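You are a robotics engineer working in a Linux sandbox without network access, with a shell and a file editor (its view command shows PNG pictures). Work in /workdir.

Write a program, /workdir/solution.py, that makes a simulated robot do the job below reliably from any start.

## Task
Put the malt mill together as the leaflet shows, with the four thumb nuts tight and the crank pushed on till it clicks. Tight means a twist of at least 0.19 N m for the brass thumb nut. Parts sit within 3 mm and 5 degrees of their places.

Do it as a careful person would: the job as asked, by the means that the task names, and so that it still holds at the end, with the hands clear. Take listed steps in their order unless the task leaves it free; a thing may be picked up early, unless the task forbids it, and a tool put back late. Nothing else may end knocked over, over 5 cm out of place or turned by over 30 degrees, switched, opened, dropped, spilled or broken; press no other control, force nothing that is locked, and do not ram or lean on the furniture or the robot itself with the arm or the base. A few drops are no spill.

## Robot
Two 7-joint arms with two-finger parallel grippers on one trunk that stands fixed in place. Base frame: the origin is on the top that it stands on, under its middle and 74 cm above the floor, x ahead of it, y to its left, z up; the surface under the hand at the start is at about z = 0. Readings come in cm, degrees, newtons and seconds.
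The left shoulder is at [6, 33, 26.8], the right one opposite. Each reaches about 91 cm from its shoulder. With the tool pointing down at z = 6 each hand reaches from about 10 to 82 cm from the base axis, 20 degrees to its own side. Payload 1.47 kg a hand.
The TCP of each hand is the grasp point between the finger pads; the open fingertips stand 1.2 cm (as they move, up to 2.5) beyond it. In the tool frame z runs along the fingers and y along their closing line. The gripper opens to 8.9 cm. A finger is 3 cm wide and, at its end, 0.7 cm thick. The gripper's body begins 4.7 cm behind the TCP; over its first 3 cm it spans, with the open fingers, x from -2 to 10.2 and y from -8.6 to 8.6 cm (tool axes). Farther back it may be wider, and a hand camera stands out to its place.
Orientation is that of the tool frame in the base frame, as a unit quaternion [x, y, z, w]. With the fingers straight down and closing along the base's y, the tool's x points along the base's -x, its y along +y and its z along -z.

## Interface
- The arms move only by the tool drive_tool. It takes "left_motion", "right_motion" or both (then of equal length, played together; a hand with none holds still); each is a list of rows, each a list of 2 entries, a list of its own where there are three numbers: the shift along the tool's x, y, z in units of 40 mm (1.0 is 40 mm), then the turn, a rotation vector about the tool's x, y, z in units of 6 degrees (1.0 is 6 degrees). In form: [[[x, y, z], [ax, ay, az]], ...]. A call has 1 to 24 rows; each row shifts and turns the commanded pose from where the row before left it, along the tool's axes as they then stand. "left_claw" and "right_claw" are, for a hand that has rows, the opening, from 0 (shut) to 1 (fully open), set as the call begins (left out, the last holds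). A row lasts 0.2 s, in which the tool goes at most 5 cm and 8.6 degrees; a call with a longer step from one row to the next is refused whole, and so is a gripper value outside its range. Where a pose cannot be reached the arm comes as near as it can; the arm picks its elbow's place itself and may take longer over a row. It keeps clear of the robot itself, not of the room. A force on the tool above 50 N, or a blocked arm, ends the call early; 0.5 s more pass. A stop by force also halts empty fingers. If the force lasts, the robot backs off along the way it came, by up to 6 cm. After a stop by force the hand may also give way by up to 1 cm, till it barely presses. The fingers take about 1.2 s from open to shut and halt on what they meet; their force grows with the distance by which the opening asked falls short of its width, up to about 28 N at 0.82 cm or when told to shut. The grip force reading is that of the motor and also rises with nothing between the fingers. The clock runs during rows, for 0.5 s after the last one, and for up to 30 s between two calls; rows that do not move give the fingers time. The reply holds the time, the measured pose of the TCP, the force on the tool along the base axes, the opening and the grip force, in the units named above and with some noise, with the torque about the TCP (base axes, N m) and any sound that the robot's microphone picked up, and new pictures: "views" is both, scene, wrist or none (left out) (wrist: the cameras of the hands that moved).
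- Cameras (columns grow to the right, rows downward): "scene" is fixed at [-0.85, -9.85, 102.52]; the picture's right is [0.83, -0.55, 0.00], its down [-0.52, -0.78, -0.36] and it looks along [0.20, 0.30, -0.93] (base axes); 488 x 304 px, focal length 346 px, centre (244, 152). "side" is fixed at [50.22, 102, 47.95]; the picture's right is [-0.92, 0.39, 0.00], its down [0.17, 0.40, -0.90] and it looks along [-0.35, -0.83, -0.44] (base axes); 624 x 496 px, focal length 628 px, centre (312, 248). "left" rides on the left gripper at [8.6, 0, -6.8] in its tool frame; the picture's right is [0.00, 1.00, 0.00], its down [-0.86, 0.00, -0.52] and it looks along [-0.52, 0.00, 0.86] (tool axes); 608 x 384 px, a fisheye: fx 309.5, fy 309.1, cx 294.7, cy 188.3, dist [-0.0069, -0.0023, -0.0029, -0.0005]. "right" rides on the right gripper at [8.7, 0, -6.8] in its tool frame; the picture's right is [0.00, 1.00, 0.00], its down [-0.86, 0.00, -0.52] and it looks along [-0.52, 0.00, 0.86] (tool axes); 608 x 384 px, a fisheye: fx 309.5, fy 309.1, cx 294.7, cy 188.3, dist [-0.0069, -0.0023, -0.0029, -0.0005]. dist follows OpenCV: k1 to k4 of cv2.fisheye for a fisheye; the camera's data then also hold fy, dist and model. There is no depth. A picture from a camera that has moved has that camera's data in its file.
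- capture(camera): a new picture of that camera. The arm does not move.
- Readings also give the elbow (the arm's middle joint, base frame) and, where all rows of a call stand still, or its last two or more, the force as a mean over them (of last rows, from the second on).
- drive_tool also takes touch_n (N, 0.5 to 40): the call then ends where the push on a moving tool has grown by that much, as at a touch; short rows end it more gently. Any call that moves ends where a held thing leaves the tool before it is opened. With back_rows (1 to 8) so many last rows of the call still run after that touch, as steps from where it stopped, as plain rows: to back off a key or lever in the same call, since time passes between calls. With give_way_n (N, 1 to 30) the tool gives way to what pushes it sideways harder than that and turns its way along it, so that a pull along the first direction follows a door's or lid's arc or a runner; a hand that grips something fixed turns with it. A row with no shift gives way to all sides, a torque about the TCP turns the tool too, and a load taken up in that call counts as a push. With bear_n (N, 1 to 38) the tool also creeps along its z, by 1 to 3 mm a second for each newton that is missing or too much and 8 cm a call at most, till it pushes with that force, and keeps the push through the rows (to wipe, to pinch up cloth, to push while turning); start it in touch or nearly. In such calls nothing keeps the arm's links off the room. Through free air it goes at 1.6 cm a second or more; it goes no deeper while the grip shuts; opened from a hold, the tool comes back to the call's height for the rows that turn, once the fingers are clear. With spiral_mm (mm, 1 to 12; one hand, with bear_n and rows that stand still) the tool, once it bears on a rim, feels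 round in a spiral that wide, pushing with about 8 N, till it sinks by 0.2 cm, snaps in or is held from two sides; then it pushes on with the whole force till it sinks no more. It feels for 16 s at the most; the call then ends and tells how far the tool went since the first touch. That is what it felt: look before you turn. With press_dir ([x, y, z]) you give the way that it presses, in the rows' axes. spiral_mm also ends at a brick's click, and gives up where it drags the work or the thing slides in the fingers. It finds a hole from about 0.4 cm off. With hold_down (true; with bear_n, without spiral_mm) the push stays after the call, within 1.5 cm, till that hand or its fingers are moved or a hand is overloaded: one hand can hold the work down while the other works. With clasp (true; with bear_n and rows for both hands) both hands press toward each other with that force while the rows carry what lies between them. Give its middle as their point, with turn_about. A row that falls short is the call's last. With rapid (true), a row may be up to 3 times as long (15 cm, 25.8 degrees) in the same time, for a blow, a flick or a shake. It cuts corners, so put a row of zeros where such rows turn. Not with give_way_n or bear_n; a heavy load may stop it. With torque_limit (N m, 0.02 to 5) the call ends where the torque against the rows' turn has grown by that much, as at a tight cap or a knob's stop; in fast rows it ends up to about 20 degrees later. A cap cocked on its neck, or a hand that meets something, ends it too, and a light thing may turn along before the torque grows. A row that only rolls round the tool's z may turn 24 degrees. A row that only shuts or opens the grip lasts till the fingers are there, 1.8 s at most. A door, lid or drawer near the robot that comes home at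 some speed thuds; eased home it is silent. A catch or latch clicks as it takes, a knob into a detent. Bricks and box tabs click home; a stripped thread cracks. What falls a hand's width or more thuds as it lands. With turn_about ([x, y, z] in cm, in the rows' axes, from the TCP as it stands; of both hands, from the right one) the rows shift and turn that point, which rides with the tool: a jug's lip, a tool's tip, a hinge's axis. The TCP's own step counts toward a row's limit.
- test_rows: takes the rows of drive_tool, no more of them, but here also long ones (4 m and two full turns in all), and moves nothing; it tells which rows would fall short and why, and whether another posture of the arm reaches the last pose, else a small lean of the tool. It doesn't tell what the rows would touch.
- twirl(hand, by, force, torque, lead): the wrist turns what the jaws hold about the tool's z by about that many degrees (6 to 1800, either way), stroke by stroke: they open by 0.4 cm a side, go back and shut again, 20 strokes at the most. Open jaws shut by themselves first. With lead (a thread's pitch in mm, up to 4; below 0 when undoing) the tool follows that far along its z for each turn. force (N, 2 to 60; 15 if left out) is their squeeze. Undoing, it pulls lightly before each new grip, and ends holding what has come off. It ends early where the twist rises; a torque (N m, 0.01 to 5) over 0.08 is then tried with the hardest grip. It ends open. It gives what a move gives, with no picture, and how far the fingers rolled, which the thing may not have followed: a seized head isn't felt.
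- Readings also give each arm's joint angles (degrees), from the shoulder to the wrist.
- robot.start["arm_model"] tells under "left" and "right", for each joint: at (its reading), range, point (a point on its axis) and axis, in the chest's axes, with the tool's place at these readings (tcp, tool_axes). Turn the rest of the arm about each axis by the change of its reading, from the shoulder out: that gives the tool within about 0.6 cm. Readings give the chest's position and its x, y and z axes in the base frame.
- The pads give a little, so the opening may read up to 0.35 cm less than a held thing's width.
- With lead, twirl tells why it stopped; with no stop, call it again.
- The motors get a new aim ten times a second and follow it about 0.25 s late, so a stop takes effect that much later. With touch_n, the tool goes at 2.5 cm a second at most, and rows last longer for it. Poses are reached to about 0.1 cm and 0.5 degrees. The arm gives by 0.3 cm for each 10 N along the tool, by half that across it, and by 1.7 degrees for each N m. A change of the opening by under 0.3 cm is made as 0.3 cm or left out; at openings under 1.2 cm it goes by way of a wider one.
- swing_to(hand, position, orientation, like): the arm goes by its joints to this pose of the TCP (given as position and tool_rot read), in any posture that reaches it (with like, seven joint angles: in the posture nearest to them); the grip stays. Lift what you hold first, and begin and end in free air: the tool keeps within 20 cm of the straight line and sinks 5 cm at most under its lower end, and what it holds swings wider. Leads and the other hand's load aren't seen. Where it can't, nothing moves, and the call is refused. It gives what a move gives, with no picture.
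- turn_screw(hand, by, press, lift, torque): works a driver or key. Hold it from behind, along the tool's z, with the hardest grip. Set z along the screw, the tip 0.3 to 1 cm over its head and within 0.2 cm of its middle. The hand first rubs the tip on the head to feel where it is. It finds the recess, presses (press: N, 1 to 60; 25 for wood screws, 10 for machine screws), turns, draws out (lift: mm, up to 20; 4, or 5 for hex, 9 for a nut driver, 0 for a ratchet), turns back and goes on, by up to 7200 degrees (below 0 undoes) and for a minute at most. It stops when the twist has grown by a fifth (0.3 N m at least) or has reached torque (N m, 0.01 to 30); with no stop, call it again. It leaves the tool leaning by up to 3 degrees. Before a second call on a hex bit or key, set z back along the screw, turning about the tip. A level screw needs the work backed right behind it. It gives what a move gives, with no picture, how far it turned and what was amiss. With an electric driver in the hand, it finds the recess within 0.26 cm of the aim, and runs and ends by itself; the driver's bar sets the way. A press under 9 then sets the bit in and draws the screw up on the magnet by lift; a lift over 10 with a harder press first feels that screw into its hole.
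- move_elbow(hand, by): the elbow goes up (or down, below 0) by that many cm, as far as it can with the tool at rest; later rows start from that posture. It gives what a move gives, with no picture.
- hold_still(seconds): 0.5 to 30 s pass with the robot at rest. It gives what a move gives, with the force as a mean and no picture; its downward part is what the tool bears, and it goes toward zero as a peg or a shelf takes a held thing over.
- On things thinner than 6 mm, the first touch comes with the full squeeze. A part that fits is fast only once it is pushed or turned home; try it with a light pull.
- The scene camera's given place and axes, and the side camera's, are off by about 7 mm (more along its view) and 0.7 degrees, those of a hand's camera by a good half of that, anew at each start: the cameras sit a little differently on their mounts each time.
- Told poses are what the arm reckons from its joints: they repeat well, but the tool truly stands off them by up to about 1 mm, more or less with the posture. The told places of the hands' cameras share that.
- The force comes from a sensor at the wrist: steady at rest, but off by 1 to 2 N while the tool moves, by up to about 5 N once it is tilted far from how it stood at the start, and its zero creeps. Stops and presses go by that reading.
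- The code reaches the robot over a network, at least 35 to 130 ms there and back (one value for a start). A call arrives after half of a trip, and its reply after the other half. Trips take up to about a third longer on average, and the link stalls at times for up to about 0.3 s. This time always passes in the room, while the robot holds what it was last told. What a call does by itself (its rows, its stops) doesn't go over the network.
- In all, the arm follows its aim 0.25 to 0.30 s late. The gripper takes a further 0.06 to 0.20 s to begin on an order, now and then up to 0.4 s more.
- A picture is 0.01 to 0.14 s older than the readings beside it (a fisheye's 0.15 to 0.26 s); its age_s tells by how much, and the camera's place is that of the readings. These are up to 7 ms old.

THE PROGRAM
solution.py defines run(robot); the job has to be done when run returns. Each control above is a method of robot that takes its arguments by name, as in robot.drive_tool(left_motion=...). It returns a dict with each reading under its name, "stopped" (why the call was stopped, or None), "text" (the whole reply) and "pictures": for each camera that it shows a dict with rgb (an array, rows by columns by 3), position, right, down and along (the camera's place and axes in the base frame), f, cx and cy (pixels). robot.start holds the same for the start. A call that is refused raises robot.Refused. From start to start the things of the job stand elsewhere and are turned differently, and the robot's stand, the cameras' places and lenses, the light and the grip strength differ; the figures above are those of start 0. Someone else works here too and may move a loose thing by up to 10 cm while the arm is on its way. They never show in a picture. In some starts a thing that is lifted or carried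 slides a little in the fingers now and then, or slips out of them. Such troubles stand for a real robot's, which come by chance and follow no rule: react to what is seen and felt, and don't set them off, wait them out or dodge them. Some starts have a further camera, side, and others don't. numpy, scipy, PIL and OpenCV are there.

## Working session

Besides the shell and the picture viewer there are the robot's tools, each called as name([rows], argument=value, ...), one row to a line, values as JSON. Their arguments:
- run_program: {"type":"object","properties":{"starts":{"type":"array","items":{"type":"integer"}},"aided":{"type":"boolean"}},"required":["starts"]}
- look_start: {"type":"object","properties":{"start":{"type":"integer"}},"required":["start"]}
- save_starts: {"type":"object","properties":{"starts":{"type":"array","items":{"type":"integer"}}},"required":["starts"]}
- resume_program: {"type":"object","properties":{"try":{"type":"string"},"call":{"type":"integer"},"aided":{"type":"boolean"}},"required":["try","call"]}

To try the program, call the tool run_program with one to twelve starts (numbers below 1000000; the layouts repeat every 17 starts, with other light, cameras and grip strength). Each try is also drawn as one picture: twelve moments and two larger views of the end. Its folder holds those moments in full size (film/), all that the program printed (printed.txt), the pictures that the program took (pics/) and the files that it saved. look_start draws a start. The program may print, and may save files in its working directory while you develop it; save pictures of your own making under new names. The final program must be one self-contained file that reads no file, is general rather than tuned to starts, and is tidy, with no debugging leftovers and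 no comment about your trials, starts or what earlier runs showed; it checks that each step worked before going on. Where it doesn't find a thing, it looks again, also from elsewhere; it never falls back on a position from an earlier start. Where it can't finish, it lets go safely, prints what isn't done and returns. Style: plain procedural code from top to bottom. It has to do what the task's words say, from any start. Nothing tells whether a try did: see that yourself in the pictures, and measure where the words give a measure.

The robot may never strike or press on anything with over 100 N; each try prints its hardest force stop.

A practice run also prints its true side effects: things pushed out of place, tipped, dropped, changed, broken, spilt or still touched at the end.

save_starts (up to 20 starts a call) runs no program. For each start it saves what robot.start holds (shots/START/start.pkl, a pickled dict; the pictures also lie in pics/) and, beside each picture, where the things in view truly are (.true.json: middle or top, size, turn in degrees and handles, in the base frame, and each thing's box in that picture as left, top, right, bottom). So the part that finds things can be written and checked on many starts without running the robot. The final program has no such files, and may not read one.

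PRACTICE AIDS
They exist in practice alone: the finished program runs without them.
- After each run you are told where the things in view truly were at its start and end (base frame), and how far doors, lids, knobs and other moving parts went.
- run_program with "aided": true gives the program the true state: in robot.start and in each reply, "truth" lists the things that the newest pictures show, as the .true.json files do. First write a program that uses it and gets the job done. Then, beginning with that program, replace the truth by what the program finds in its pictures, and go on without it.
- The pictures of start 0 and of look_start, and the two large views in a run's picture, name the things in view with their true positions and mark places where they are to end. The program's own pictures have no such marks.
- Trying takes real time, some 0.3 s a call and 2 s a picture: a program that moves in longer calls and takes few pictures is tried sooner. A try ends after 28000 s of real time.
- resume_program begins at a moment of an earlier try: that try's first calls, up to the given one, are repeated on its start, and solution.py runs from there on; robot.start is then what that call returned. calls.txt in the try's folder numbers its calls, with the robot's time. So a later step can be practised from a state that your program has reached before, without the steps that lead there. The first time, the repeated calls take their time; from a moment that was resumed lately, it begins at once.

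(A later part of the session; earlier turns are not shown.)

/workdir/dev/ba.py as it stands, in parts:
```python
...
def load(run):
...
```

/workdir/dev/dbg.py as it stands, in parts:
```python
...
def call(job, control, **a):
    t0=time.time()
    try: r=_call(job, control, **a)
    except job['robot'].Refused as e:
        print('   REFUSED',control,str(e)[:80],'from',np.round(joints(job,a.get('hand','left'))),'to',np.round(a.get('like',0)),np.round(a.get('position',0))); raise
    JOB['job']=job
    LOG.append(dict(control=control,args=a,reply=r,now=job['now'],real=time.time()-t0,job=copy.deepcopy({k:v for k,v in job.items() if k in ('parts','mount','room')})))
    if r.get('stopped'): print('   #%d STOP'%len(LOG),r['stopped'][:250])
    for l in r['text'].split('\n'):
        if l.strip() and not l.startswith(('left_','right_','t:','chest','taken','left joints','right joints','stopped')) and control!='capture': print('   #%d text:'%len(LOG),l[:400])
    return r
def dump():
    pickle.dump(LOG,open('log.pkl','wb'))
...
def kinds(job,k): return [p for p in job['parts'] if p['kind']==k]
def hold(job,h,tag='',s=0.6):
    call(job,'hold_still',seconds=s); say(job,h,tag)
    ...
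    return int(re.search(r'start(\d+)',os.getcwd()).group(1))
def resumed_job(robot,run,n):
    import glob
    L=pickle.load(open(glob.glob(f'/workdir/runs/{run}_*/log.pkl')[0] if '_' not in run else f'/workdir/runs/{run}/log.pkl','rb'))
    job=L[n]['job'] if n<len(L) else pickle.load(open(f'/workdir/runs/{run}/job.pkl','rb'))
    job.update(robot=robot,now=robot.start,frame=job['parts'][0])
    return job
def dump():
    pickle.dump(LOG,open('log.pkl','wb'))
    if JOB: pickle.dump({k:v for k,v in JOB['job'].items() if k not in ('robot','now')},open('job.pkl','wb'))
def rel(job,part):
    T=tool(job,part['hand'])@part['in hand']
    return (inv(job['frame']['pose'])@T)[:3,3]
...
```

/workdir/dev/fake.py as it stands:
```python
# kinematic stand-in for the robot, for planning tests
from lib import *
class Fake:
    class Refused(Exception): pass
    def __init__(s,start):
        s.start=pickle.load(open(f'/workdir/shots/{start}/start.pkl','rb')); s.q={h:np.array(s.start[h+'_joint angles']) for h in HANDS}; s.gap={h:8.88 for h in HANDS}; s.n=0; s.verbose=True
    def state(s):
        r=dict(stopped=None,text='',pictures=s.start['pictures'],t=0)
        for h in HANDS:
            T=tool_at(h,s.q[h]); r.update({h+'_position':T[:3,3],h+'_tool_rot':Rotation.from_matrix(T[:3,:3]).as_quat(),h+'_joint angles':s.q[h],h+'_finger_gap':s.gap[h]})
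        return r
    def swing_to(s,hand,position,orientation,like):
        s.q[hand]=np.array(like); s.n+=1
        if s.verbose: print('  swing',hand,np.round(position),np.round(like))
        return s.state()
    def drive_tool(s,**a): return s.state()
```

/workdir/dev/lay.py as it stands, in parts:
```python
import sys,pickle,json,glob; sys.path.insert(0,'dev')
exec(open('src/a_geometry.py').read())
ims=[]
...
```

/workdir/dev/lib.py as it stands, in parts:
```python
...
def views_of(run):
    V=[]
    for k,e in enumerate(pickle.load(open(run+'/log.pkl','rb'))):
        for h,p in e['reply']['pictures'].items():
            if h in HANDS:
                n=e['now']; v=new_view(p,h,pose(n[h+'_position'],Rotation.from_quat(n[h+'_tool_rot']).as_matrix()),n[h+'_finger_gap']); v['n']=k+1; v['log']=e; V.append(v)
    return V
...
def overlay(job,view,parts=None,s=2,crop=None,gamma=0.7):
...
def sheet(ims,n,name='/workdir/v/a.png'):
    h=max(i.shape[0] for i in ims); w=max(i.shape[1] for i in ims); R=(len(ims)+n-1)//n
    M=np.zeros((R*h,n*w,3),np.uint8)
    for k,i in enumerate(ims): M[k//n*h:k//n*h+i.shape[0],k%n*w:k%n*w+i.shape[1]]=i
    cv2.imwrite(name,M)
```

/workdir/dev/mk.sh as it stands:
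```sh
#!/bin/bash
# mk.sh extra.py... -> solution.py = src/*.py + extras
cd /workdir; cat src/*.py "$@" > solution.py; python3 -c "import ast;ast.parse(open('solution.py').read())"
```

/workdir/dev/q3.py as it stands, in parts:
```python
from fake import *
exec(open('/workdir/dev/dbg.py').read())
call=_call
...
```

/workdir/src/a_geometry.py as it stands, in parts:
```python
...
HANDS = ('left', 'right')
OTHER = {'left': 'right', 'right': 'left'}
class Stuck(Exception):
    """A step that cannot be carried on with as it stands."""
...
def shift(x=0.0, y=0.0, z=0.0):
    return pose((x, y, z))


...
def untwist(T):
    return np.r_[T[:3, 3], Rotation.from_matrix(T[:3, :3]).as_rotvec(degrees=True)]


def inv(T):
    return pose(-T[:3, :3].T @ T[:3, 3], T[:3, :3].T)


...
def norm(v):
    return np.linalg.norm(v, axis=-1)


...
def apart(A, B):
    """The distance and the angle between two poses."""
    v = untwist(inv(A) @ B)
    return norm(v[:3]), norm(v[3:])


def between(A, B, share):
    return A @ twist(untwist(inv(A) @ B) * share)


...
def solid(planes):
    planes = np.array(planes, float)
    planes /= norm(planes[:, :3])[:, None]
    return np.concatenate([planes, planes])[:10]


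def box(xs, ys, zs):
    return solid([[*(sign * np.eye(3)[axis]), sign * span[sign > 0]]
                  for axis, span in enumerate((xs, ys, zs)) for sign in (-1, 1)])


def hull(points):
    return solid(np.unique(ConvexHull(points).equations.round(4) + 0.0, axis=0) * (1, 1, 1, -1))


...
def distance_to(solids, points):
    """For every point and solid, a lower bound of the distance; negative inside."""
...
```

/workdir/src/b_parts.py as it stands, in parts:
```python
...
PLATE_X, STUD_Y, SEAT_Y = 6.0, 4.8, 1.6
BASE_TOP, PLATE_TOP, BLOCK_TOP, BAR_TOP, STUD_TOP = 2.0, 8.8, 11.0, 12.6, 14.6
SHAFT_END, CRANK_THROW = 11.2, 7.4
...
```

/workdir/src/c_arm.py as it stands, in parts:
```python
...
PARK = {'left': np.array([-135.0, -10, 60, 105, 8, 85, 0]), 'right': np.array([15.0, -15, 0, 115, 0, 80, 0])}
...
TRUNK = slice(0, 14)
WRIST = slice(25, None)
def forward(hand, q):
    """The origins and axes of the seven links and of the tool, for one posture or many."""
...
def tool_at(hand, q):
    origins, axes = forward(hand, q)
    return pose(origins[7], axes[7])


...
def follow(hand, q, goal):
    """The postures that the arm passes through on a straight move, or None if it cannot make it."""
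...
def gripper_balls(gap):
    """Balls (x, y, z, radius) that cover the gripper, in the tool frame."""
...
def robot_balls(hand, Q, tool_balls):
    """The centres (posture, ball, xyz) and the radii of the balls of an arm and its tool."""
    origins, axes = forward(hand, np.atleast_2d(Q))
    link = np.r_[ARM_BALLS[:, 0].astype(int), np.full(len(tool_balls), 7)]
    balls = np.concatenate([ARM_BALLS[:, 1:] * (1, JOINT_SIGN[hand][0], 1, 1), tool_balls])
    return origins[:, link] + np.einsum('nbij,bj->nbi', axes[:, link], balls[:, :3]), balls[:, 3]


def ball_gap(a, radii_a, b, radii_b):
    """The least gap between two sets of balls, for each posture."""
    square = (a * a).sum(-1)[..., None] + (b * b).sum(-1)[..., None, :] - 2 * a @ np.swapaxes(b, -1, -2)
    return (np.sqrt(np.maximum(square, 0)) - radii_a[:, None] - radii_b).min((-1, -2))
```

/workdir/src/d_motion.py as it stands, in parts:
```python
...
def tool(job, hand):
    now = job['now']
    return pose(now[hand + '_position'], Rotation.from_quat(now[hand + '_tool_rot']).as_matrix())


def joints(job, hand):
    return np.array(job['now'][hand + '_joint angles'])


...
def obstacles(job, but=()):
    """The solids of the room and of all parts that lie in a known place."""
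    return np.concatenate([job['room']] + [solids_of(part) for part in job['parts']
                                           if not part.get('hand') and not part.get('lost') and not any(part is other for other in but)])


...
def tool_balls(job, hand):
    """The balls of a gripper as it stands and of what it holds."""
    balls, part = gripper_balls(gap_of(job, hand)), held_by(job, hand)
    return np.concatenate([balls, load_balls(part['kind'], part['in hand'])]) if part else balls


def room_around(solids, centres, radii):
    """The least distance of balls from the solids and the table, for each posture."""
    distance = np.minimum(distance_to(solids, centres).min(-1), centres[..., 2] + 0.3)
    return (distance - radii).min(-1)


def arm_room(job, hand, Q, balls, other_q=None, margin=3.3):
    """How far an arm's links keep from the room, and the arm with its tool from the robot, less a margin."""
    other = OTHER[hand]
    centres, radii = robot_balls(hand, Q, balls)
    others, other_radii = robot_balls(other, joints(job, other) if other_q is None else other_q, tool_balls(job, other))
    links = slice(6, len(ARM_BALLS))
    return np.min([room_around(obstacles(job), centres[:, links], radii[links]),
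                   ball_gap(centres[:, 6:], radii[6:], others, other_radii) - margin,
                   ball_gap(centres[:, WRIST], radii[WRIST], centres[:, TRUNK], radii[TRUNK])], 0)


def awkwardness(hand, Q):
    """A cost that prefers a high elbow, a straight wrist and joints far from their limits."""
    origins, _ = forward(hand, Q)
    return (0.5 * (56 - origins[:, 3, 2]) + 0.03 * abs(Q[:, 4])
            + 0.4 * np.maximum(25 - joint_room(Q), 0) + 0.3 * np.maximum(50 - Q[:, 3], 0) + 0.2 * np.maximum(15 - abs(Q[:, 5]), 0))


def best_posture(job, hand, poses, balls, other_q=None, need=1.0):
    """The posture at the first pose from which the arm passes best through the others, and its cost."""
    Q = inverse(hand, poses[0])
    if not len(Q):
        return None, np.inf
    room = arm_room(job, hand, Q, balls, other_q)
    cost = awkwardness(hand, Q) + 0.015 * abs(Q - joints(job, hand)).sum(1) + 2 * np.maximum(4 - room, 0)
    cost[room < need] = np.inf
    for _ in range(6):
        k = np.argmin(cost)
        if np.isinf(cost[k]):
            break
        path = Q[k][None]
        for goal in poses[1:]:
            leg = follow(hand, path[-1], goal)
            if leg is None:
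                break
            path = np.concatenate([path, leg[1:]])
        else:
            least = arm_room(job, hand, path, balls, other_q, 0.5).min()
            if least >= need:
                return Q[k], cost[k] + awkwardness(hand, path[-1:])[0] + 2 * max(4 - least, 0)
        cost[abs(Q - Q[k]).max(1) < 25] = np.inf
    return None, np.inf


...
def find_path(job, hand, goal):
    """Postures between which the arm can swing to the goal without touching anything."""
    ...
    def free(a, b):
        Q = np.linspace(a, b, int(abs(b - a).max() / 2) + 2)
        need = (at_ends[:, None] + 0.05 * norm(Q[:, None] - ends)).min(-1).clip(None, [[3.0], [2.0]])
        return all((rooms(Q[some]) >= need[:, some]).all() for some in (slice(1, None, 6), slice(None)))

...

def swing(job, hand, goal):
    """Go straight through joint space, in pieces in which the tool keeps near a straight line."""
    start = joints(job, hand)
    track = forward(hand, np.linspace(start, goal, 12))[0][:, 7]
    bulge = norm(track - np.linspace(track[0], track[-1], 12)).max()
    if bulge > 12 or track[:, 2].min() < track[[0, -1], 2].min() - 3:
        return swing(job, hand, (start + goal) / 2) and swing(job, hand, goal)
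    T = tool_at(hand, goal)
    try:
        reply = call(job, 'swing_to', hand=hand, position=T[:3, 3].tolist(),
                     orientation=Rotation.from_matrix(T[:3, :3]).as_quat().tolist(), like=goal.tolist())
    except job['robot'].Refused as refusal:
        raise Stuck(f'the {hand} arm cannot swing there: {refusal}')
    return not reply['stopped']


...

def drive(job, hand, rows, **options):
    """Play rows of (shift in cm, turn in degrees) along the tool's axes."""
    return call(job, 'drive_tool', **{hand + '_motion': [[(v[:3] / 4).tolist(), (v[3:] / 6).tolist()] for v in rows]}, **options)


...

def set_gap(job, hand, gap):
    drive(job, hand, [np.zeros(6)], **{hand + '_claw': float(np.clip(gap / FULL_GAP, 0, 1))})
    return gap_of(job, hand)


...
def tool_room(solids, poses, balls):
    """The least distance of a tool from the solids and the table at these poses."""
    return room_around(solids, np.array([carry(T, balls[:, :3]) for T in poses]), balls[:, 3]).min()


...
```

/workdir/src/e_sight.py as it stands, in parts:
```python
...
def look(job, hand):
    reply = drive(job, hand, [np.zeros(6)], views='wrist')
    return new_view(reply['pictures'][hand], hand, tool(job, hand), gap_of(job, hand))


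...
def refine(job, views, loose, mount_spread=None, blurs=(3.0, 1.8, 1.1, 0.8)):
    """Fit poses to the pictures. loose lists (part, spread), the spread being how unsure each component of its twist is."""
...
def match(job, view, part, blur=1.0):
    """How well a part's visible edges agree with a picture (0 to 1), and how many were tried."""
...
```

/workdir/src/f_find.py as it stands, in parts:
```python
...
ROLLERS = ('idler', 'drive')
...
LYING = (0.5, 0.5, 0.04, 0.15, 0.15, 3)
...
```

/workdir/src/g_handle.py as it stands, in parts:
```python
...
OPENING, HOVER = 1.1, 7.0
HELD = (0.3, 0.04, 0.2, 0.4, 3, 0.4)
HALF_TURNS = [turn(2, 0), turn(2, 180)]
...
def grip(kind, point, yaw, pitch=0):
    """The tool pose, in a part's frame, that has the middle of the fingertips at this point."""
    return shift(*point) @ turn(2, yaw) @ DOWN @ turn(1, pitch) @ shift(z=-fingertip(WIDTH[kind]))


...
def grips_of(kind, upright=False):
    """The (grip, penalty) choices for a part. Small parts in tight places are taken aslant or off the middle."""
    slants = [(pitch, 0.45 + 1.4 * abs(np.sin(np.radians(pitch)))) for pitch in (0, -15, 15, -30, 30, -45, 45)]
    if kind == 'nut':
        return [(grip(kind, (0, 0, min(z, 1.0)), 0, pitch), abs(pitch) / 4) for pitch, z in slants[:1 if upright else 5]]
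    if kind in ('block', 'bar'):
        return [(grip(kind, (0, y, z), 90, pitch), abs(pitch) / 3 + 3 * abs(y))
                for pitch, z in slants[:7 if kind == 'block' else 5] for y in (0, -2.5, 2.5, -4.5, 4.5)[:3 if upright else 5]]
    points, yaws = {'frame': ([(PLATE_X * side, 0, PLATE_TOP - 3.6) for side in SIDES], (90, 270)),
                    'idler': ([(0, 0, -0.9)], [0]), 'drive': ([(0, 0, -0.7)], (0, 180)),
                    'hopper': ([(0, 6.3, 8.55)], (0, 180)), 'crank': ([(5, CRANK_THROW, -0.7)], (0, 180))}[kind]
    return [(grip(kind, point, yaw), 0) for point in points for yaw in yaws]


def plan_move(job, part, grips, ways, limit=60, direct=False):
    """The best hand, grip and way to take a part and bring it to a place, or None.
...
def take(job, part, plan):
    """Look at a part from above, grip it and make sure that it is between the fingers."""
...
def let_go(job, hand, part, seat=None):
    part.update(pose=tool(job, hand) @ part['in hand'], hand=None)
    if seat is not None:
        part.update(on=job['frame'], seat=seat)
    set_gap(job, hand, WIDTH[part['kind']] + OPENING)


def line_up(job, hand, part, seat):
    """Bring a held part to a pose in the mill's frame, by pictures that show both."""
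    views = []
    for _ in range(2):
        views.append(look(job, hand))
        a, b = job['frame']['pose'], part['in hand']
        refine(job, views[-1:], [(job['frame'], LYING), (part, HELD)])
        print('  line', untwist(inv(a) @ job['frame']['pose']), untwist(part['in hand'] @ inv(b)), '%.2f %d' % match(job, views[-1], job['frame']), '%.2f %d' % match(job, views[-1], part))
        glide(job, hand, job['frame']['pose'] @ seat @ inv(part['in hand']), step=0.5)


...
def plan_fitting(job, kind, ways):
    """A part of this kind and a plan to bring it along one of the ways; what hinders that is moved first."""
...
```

```bash
cd /workdir
python3 - <<'EOF'
s=open('src/d_motion.py').read()
s=s.replace('''def arm_room(job, hand, Q, balls, other_q=None, margin=3.3):
    """How far an arm's links keep from the room, and the arm with its tool from the robot, less a margin."""''','''def arm_room(job, hand, Q, balls, other_q=None):
    """How far an arm's links keep from the room, and the arm with its tool from the robot's own guard zone."""''')
s=s.replace("others, other_radii) - margin,","others, other_radii) - 1.3,")
s=s.replace("centres[:, TRUNK], radii[TRUNK])], 0)","centres[:, TRUNK], radii[TRUNK]) - 1.3], 0)")
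s=s.replace("least = arm_room(job, hand, path, balls, other_q, 0.5).min()","least = arm_room(job, hand, path, balls, other_q).min()")
s=s.replace("0.03 * abs(Q[:, 4])\n","0.03 * abs(Q[:, 4]) + 0.05 * np.maximum(abs(Q[:, 2]) - 80, 0)\n")
s=s.replace(".clip(None, [[3.0], [2.0]])",".clip(None, 3.0)")
old=s[s.index("def swing("):s.index("def drive(")]
new='''def swing(job, hand, start, goal):
    """Go straight through joint space. Where the robot will not do that in one swing, go in halves, and glide the shortest."""
    track = forward(hand, np.linspace(start, goal, 12))[0][:, 7]
    bulge, sag = norm(track - np.linspace(track[0], track[-1], 12)).max(), track[[0, -1], 2].min() - track[:, 2].min()
    T = tool_at(hand, goal)
    if bulge < 12 and sag < 1.5:
        try:
            return not call(job, 'swing_to', hand=hand, position=T[:3, 3].tolist(), like=goal.tolist(),
                            orientation=Rotation.from_matrix(T[:3, :3]).as_quat().tolist())['stopped']
        except job['robot'].Refused:
            if abs(goal - start).max() < 20:
                return follow(hand, joints(job, hand), T) is not None and glide(job, hand, T)
    return swing(job, hand, start, (start + goal) / 2) and swing(job, hand, (start + goal) / 2, goal)


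def travel(job, hand, goal):
    for q in find_path(job, hand, goal):
        if not swing(job, hand, joints(job, hand), q):
            raise Stuck(f'the {hand} arm was stopped on its way')


'''
s=s.replace(old,new)
old=s[s.index("def drive("):s.index("def set_gap(")]
new='''def motion(hand, rows):
    """Rows of (shift in cm, turn in degrees) along the tool's axes, as the robot takes them."""
    return {hand + '_motion': [[(v[:3] / 4).tolist(), (v[3:] / 6).tolist()] for v in rows]}


def drive(job, hand, rows, **options):
    return call(job, 'drive_tool', **motion(hand, rows), **options)


def rows_to(job, hand, goal, step):
    start = tool(job, hand)
    length, angle = apart(start, goal)
    count = int(max(length / step, angle / 6)) + 1
    poses = [between(start, goal, k / count) for k in range(count + 1)]
    return [untwist(inv(a) @ b) for a, b in zip(poses, poses[1:])]


def can_reach(job, hand, goal):
    return 'fall short' not in call(job, 'test_rows', **motion(hand, rows_to(job, hand, goal, 2.0)[:24]))['text']


def glide(job, hand, goal, step=2.0, **options):
    """Move the tool along a straight line; tells whether it got there without being stopped."""
    rows = rows_to(job, hand, goal, step)
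    for k in range(0, len(rows), 24):
        reply = drive(job, hand, rows[k:k + 24], **options)
        if reply['stopped'] or 'out of reach' in reply['text']:
            return False
    return True


'''
s=s.replace(old,new)
open('src/d_motion.py','w').write(s)
s=open('dev/dbg.py').read()
s=s.replace("if k in ('parts','mount','room')","if k not in ('robot','now')")
s+='''
def resumed_job(robot,run,n):
    L=pickle.load(open(f'/workdir/runs/{run}/log.pkl','rb'))
    job=L[n]['job'] if n<len(L) else pickle.load(open(f'/workdir/runs/{run}/job.pkl','rb'))
    job.update(robot=robot,now=robot.start,frame=job['parts'][0]); job.setdefault('mat end',62); job.setdefault('work place',job['frame']['pose'])
    return job
'''
open('dev/dbg.py','w').write(s)
s=open('src/g_handle.py').read()
s=s.replace("        refine(job, views[-1:], [(job['frame'], LYING), (part, HELD)])","        refine(job, views[-1:], [(job['frame'], LYING), (part, HELD.get(part['kind'], HELD['block']))])")
s=s.replace("HELD = (0.3, 0.04, 0.2, 0.4, 3, 0.4)","HELD = {'block': (0.3, 0.04, 0.2, 0.4, 3, 0.4), 'hopper': (0.3, 0.06, 0.2, 3, 3, 0.6), 'crank': (0.3, 0.05, 0.2, 3, 3, 0.6)}")
open('src/g_handle.py','w').write(s)
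EOF
cat > dev/x7.py <<'EOF'
AXIS_Z=11.0
def run(robot):
    job=resumed_job(robot,'012_start12',177); F=job['frame']
    for p in job['parts']:
        if p['kind'] in ROLLERS: p['seat']=shift(z=0.1)@p['seat']
    try:
        part,plan=plan_fitting(job,'hopper',[[F['pose']@shift(z=BAR_TOP+z)@S for z in (6,0)] for S in HALF_TURNS])
        h=plan['hand']; seat=inv(F['pose'])@plan['way'][-1]; print(h,plan['cost'])
        take(job,part,plan); hold(job,h,'gripped')
        glide(job,h,shift(z=2)@tool(job,h),step=0.5); hold(job,h,'lifted')
        v=look(job,h); b=part['in hand']; refine(job,[v],[(part,HELD['hopper'])],blurs=(5,3,2,1.2,0.8)); print(untwist(shift(z=-1.7)@part['in hand']@inv(b)@shift(z=1.7)),match(job,v,part))
        glide(job,h,shift(z=10)@tool(job,h))
        travel(job,h,plan['to'])
        glide(job,h,F['pose']@shift(z=2.4)@seat@inv(part['in hand']))
        line_up(job,h,part,shift(z=2.4)@seat)
        glide(job,h,F['pose']@shift(z=-0.3)@seat@inv(part['in hand']),step=0.3,touch_n=4)
        hold(job,h,'down %s'%rel(job,part)); look(job,h)
        let_go(job,h,part,seat); glide(job,h,tool(job,h)@shift(z=-7)); v=look(job,h); print('  after %.2f %d'%match(job,v,part))
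        S=lambda x: shift(x,-SEAT_Y,AXIS_Z)
        part,plan=plan_fitting(job,'crank',[[F['pose']@S(x) for x in (15,9.6)]])
        h=plan['hand']; print(h,plan['cost'])
        take(job,part,plan); glide(job,h,shift(z=6)@tool(job,h)); hold(job,h,'lifted')
        v=look(job,h); b=part['in hand']; refine(job,[v],[(part,HELD['crank'])],blurs=(5,3,2,1.2,0.8)); print(untwist(shift(z=-1.7)@part['in hand']@inv(b)@shift(z=1.7)),match(job,v,part))
        travel(job,h,plan['to'])
        glide(job,h,F['pose']@S(12.2)@inv(part['in hand']))
        line_up(job,h,part,S(12.2)); hold(job,h,'before')
        glide(job,h,F['pose']@S(8.5)@inv(part['in hand']),step=0.2,touch_n=4); hold(job,h,'touch %s'%rel(job,part)); look(job,h)
    except Stuck as e: print('STUCK',e)
    finally: dump()
EOF
dev/mk.sh dev/dbg.py dev/x7.py
```

```text
(no output)
```

resume_program(try="012_start12", call=177)

```text
start 12: the program ran to its end; ended at 289 s after 26 calls; force stops 0; side effects: none; picture: runs/015_start12/film.png
truly, at the start (base frame, cm): mill frame middle [26.8, 17.9, 7.3], turned 180.0 degrees; bronze bearing block middle [11.7, 17.4, 1.1], turned -17.0 degrees; black bearing bar middle [22.9, 35.0, 1.4], turned 83.0 degrees; bronze bearing block middle [14.6, 49.1, 1.1], turned -4.0 degrees; black bearing bar middle [46.4, 44.5, 1.4], turned 179.0 degrees; long drive roller middle [17.9, -7.2, 2.2], turned 178.0 degrees; short idler roller middle [24.9, -6.3, 2.2], turned 178.0 degrees; grain hopper middle [33.7, 48.9, 5.0], turned 63.0 degrees; brass thumb nut middle [34.1, 32.8, 0.9], turned -119.0 degrees; brass thumb nut middle [7.1, 3.6, 0.9], turned 80.0 degrees; brass thumb nut middle [31.2, -17.0, 0.9], turned 23.0 degrees; brass thumb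 nut middle [46.9, -3.8, 0.9], turned -16.0 degrees; red handled crank middle [37.1, -1.2, 1.2], turned 29.0 degrees; red banded airlock middle [42.2, 68.5, 5.5], turned 90.0 degrees; mill leaflet middle [59.4, 22.5, 13.3], turned -87.0 degrees; white airlock bell middle [34.7, 68.5, 2.1], turned 90.0 degrees
truly, at the end (base frame, cm): mill frame middle [28.9, 16.0, 7.3], turned -50.0 degrees; bronze bearing block middle [25.0, 20.5, 9.9], turned -50.0 degrees; black bearing bar middle [32.8, 11.4, 12.4], turned -50.0 degrees; bronze bearing block middle [32.8, 11.4, 9.9], turned -50.0 degrees; black bearing bar middle [25.0, 20.5, 12.4], turned -50.0 degrees; long drive roller middle [28.5, 14.0, 11.0], turned 41.0 degrees; short idler roller middle [30.1, 17.0, 11.0], turned -139.0 degrees; grain hopper middle [28.9, 15.9, 17.6], turned 130.0 degrees; brass thumb nut middle [34.1, 32.8, 0.9], turned -119.0 degrees; brass thumb nut middle [7.1, 3.6, 0.9], turned 80.0 degrees; brass thumb nut middle [31.2, -17.0, 0.9], turned 23.0 degrees; brass thumb nut middle [46.9, -3.8, 0.9], turned -16.0 degrees; red handled crank middle [37.1, -1.2, 1.2], turned 29.0 degrees; mill leaflet middle [59.4, 22.5, 13.3], turned -87.0 degrees; roller cradle middle [21.3, -6.2, 1.2], turned -92.0 degrees
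left 6.230890147599995
  take hopper left [-0.05  0.04  0.09 -0.03  0.12 -0.16] 0.76 576
  take hopper left [-0.01  0.01  0.02  0.07  0.08  0.02] 0.76 491
#9 t267 gripped [39.32 46.06 11.04] F [0.1, 0.0, 0.2] T [-0.02, 0.07, 0.03] gap 0.29 24.3
#11 t269 lifted [39.29 46.06 13.06] F [0.3, -0.6, -1.7] T [0.06, -0.02, 0.01] gap 0.29 25.5
[-0.03  0.1  -0.05 -0.39 -0.11 -0.08] (np.float64(0.7530528186183059), 426)
  line [-0.06  0.01  0.01 -0.13  0.05  0.26] [-0.   -0.    0.02 -0.02 -0.2  -0.  ] 0.76 310 0.76 445
  line [-0.03 -0.03 -0.01 -0.07  0.08 -0.02] [-0.    0.01  0.03  0.16 -0.04  0.01] 0.73 303 0.74 442
   #21 STOP stopped in row 9 (left hand): the force on the tool changed by as much as was asked; the commanded pose now lies on the row's line, as far along as the tool got
#22 t284 down [-0.02 -0.   12.64] [33.59 19.91 23.78] F [0.1, 0.2, -0.2] T [0.05, -0.05, 0.01] gap 0.29 25.9
  after 0.67 576
STUCK no free way for the left arm
```

```bash
cd /workdir
ls runs | tail -4; cat runs/015_start12/printed.txt | tail -5 | cut -c1-200; cd dev; cat > q8.py <<'EOF'
from fake import *
exec(open('/workdir/dev/dbg.py').read())
call=_call
R=Fake(12); L=pickle.load(open('/workdir/runs/015_start12/log.pkl','rb')); job=pickle.load(open('/workdir/runs/015_start12/job.pkl','rb')); F=job['frame']
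now=L[-1]['now']; R.q={h:np.array(now[h+'_joint angles']) for h in HANDS}; R.gap={h:now[h+'_finger_gap'] for h in HANDS}; job.update(robot=R,now=R.state())
print(R.q,R.gap,[e['control'] for e in L[-4:]])
S=lambda x: shift(x,-SEAT_Y,11)
part=kinds(job,'crank')[0]
plan=plan_move(job,part,grips_of('crank'),lambda l:[[F['pose']@S(x) for x in (15,9.6)]],80); print(plan['hand'],plan['cost'],plan['from'],plan['to'])
for q in (R.q['left'],PARK['left'],plan['from']):
    b=tool_balls(job,'left'); ce,ra=robot_balls('left',q,b); print(room_around(obstacles(job),ce[:,32:],ra[32:]),arm_room(job,'left',q[None],b))
t=time.time()
try: print(np.round(find_path(job,'left',PARK['left'] if plan['hand']=='right' else plan['from'])))
except Stuck as e: print(e)
print(time.time()-t)
EOF
python3 q8.py
```

```text
012_start9
013_start9
014_start4
015_start12
  line [-0.03 -0.03 -0.01 -0.07  0.08 -0.02] [-0.    0.01  0.03  0.16 -0.04  0.01] 0.73 303 0.74 442
   #21 STOP stopped in row 9 (left hand): the force on the tool changed by as much as was asked; the commanded pose now lies on the row's line, as far along as the tool got
#22 t284 down [-0.02 -0.   12.64] [33.59 19.91 23.78] F [0.1, 0.2, -0.2] T [0.05, -0.05, 0.01] gap 0.29 25.9
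  after 0.67 576
STUCK no free way for the left arm
{'left': array([  6.9, -34.7,  14.1, 133.8,   7.8,  80.9, 147.5]), 'right': array([ 14.4, -14.8,   0.5, 114.7,   0.2,  80.1,  -0.2])} {'left': 1.28, 'right': 4.09} ['drive_tool', 'drive_tool', 'drive_tool', 'drive_tool']Traceback (most recent call last):
  File "/workdir/dev/q8.py", line 9, in <module>
    plan=plan_move(job,part,grips_of('crank'),lambda l:[[F['pose']@S(x) for x in (15,9.6)]],80); print(plan['hand'],plan['cost'],plan['from'],plan['to'])
                                                                                                       ~~~~^^^^^^^^
TypeError: 'NoneType' object is not subscriptable
```

```bash
cd /workdir/dev; cat > q8.py <<'EOF'
from fake import *
exec(open('/workdir/dev/dbg.py').read())
call=_call
R=Fake(12); L=pickle.load(open('/workdir/runs/015_start12/log.pkl','rb')); job=pickle.load(open('/workdir/runs/015_start12/job.pkl','rb')); F=job['frame']
now=L[-1]['now']; R.q={h:np.array(now[h+'_joint angles']) for h in HANDS}; R.gap={h:now[h+'_finger_gap'] for h in HANDS}; job.update(robot=R,now=R.state())
S=lambda x: shift(x,-SEAT_Y,11)
part=kinds(job,'crank')[0]
fingers=gripper_balls(3.5); solids=obstacles(job,[part])
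for x in (4,5,6.5):
  for pitch in (0,-15,15):
    for yaw in (0,180):
        g=grip('crank',(x,CRANK_THROW,-0.6),yaw,pitch)
        poses=[F['pose']@S(u)@g for u in (15,9.2)]
        ap=[part['pose']@g@shift(z=-b) for b in (7,3.5,0)]
        print(x,pitch,yaw,'mount room %.1f %.1f'%(tool_room(solids,poses[:1],fingers),tool_room(solids,poses[1:],fingers)),[round(min(99,best_posture(job,h,poses,fingers,PARK[OTHER[h]])[1])) for h in HANDS],'pick room %.1f'%tool_room(solids,ap,fingers),[round(min(99,best_posture(job,h,[ap[0],ap[-1]],fingers,PARK[OTHER[h]])[1])) for h in HANDS])
for q in (R.q['left'],PARK['left']):
    b=tool_balls(job,'left'); ce,ra=robot_balls('left',q,b); print(tool_at('left',q)[:3,3],room_around(obstacles(job),ce[:,32:],ra[32:]),arm_room(job,'left',q[None],b))
t=time.time()
try: print(np.round(find_path(job,'left',PARK['left'])))
except Stuck as e: print(e)
print(time.time()-t)
EOF
python3 q8.py
```

```text
4 0 0 mount room -0.9 -1.7 [11, 7] pick room -1.3 [99, 16]
4 0 180 mount room 1.7 -1.8 [6, 7] pick room 0.4 [99, 16]
4 -15 0 mount room -1.7 -1.8 [12, 9] pick room -2.6 [99, 99]
4 -15 180 mount room 4.1 -0.0 [10, 8] pick room 0.5 [13, 10]
4 15 0 mount room 0.8 -1.5 [11, 8] pick room 0.3 [16, 10]
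4 15 180 mount room -0.6 -1.8 [6, 10] pick room -1.8 [99, 99]
5 0 0 mount room -0.0 -1.7 [10, 7] pick room -0.5 [99, 13]
5 0 180 mount room 2.4 -1.7 [6, 7] pick room 0.9 [99, 13]
5 -15 0 mount room -1.3 -1.6 [14, 9] pick room -1.7 [99, 99]
5 -15 180 mount room 3.8 0.5 [10, 8] pick room 0.5 [14, 9]
5 15 0 mount room 1.6 -1.5 [11, 8] pick room 0.4 [17, 9]
5 15 180 mount room 0.1 -1.8 [6, 10] pick room -1.7 [99, 99]
6.5 0 0 mount room 1.2 -1.7 [10, 7] pick room -0.8 [99, 11]
6.5 0 180 mount room 3.4 -0.7 [7, 7] pick room 0.9 [99, 12]
6.5 -15 0 mount room -0.6 -1.6 [10, 9] pick room -1.1 [99, 99]
6.5 -15 180 mount room 4.6 1.7 [11, 8] pick room 0.5 [18, 7]
6.5 15 0 mount room 2.9 -0.7 [14, 8] pick room 0.5 [20, 7]
6.5 15 180 mount room 1.2 -2.3 [6, 10] pick room -0.2 [99, 99]
[33.61 19.79 30.73] [5.52] [0.85]
[21.01 73.74 32.57] [12.31] [5.76]
no free way for the left arm
2.7450735569000244
```

```bash
cd /workdir/dev; cat >> q8.py <<'EOF'
q=R.q['left']; ce,ra=robot_balls('left',q,b); o,orad=robot_balls('right',R.q['right'],tool_balls(job,'right'))
print('links',room_around(obstacles(job),ce[:,6:32],ra[6:32]),'other',ball_gap(ce[:,6:],ra[6:],o,orad),'self',ball_gap(ce[:,WRIST],ra[WRIST],ce[:,TRUNK],ra[TRUNK]))
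Dm=distance_to(obstacles(job),ce[0,6:32])-ra[6:32,None]; i,j=np.unravel_index(Dm.argmin(),Dm.shape); print(i+6,j,ce[0,i+6],obstacles(job)[j][:6])
EOF
python3 q8.py | tail -8
```

```text
2.7918970584869385
links [0.85] other [30.3] self [18.15]
8 31 [ 5.1  25.55 26.8 ] [[  0.08   1.     0.01  19.73]
 [ -0.76  -0.65  -0.   -25.98]
 [ -0.     0.01  -1.   -20.97]
 [  0.    -0.01   1.    22.57]
 [  0.76   0.65   0.    26.18]
 [  1.    -0.08  -0.    29.03]]
```

```bash
cd /workdir; python3 - <<'EOF'
s=open('src/a_geometry.py').read()
s=s.replace('''    return solid(np.unique(ConvexHull(points).equations.round(4) + 0.0, axis=0) * (1, 1, 1, -1))
''','''    faces = np.unique(ConvexHull(points).equations.round(4) + 0.0, axis=0) * (1, 1, 1, -1)
    return solid([*faces, *box(*zip(np.min(points, 0), np.max(points, 0)))])
''')
open('src/a_geometry.py','w').write(s)
s=open('src/g_handle.py').read()
s=s.replace('''    points, yaws = {'frame\'''','''    if kind == 'crank':
        return [(grip(kind, (6.5, CRANK_THROW, -0.55), yaw, pitch), 0) for yaw, pitch in ((180, -15), (0, 25))]
    points, yaws = {'frame\'''')
s=s.replace(''', 'crank': ([(5, CRANK_THROW, -0.7)], (0, 180))}[kind]''','}[kind]')
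open('src/g_handle.py','w').write(s)
s=open('dev/x7.py').read()
a=s.index("    for p in job['parts']:"); b=s.index("    try:")
s=s[:a]+s[b:]
s=s.replace("'012_start12',177","'015_start12',26")
a=s.index("        part,plan=plan_fitting(job,'hopper'"); b=s.index("        S=lambda")
s=s[:a]+s[b:]
open('dev/x7.py','w').write(s)
EOF
dev/mk.sh dev/dbg.py dev/x7.py; cd dev; python3 q8.py | tail -7 | head -3 | cut -c1-200; tail -3 ../runs/015_start12/calls.txt
```

```text
links [8.83] other [30.3] self [18.15]
8 26 [ 5.1  25.55 26.8 ] [[ -0.56   0.65  -0.51  -9.19]
 [ -0.     0.01  -1.   -15.17]
201 286.3 s drive_tool
202 287.7 s drive_tool
203 288.6 s drive_tool
```

resume_program(try="015_start12", call=203)

```text
start 12: the program ran to its end; ended at 323 s after 25 calls; force stops 0; side effects: mill crank is still touched; picture: runs/016_start12/film.png
truly, at the start (base frame, cm): mill frame middle [26.8, 17.9, 7.3], turned 180.0 degrees; bronze bearing block middle [11.7, 17.4, 1.1], turned -17.0 degrees; black bearing bar middle [22.9, 35.0, 1.4], turned 83.0 degrees; bronze bearing block middle [14.6, 49.1, 1.1], turned -4.0 degrees; black bearing bar middle [46.4, 44.5, 1.4], turned 179.0 degrees; long drive roller middle [17.9, -7.2, 2.2], turned 178.0 degrees; short idler roller middle [24.9, -6.3, 2.2], turned 178.0 degrees; grain hopper middle [33.7, 48.9, 5.0], turned 63.0 degrees; brass thumb nut middle [34.1, 32.8, 0.9], turned -119.0 degrees; brass thumb nut middle [7.1, 3.6, 0.9], turned 80.0 degrees; brass thumb nut middle [31.2, -17.0, 0.9], turned 23.0 degrees; brass thumb nut middle [46.9, -3.8, 0.9], turned -16.0 degrees; red handled crank middle [37.1, -1.2, 1.2], turned 29.0 degrees; red banded airlock middle [42.2, 68.5,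 5.5], turned 90.0 degrees; mill leaflet middle [59.4, 22.5, 13.3], turned -87.0 degrees; white airlock bell middle [34.7, 68.5, 2.1], turned 90.0 degrees
truly, at the end (base frame, cm): mill frame middle [28.9, 16.0, 7.3], turned -50.0 degrees; bronze bearing block middle [25.0, 20.5, 9.9], turned -50.0 degrees; black bearing bar middle [32.8, 11.4, 12.4], turned -50.0 degrees; bronze bearing block middle [32.8, 11.4, 9.9], turned -50.0 degrees; black bearing bar middle [25.0, 20.5, 12.4], turned -50.0 degrees; long drive roller middle [28.4, 14.1, 11.0], turned 41.0 degrees; short idler roller middle [30.1, 17.0, 11.0], turned -139.0 degrees; grain hopper middle [28.9, 15.9, 17.6], turned 130.0 degrees; brass thumb nut middle [34.1, 32.8, 0.9], turned -119.0 degrees; brass thumb nut middle [7.1, 3.6, 0.9], turned 80.0 degrees; brass thumb nut middle [31.2, -17.0, 0.9], turned 23.0 degrees; brass thumb nut middle [46.9, -3.8, 0.9], turned -16.0 degrees; red handled crank middle [39.6, 6.7, 10.9], turned 41.0 degrees; mill leaflet middle [59.4, 22.5, 13.3], turned -87.0 degrees; roller cradle middle [21.3, -6.2, 1.2], turned -92.0 degrees; red bung middle [20.7, 75.5, 1.6], turned 90.0 degrees
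right 18.213602801402537
  take crank right [-0.05 -0.    0.04 -0.02  0.08 -0.56] 0.58 173
  take crank right [ 0.02  0.01  0.09  0.05  0.1  -0.05] 0.62 148
#12 t307 lifted [41.46 -1.48  9.03] F [0.6, 0.1, -0.7] T [-0.06, 0.05, 0.01] gap 2.39 27.6
[ 0.07  0.03 -0.01 -0.86 -0.4   0.28] (np.float64(0.6220408474247042), 93)
  line [ 0.05 -0.01 -0.02  0.04  0.02  0.01] [ 0.01  0.04 -0.03  1.06 -0.85 -0.11] 0.71 140 0.65 93
  line [ 0.07 -0.02 -0.02  0.04 -0.08  0.13] [-0.   -0.02  0.01 -0.6   0.64  0.13] 0.74 141 0.62 94
#22 t317 before [45.84  5.06 12.8 ] F [0.5, -0.3, -0.9] T [0.03, 0.02, 0.01] gap 2.39 27.9
   #23 STOP stopped in row 18 (right hand): the force on the tool changed by as much as was asked; the commanded pose now lies on the row's line, as far along as the tool got
#24 t322 touch [ 9.26 -1.6  11.08] [43.96  7.32 12.89] F [1.5, -0.8, 0.0] T [0.01, 0.09, -0.02] gap 2.39 27.6
```

View /workdir/runs/016_start12/film.png

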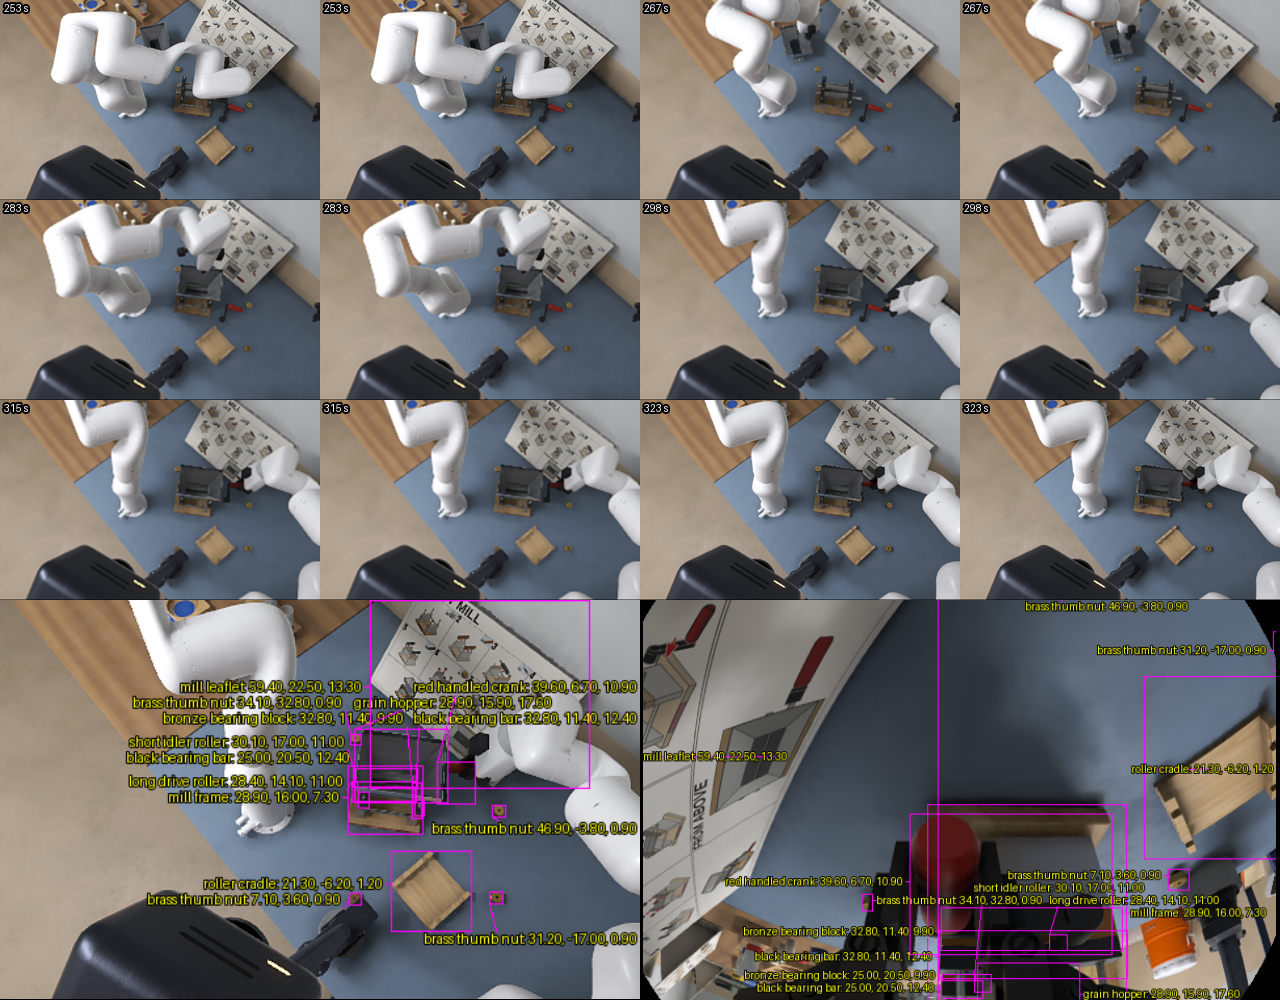

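```bash
cd /workdir/dev; cat > q9.py <<'EOF'
from lib import *
V=views_of('/workdir/runs/016_start12')
ims=[]
for v in V[-3:]:
    job=v['log']['job']; job['frame']=job['parts'][0]
    ims.append(overlay(job,v,[job['frame']]+[p for p in job['parts'] if p.get('hand')],s=1.6))
ims.append(cv2.resize(V[-1]['picture']['rgb'][::-1,::-1,::-1],None,fx=1.6,fy=1.6,interpolation=cv2.INTER_CUBIC))
sheet(ims,2)
EOF
python3 q9.py; tail -3 ../runs/016_start12/calls.txt
```

```text
226 320.9 s drive_tool
227 322.0 s hold_still
228 322.8 s drive_tool
```

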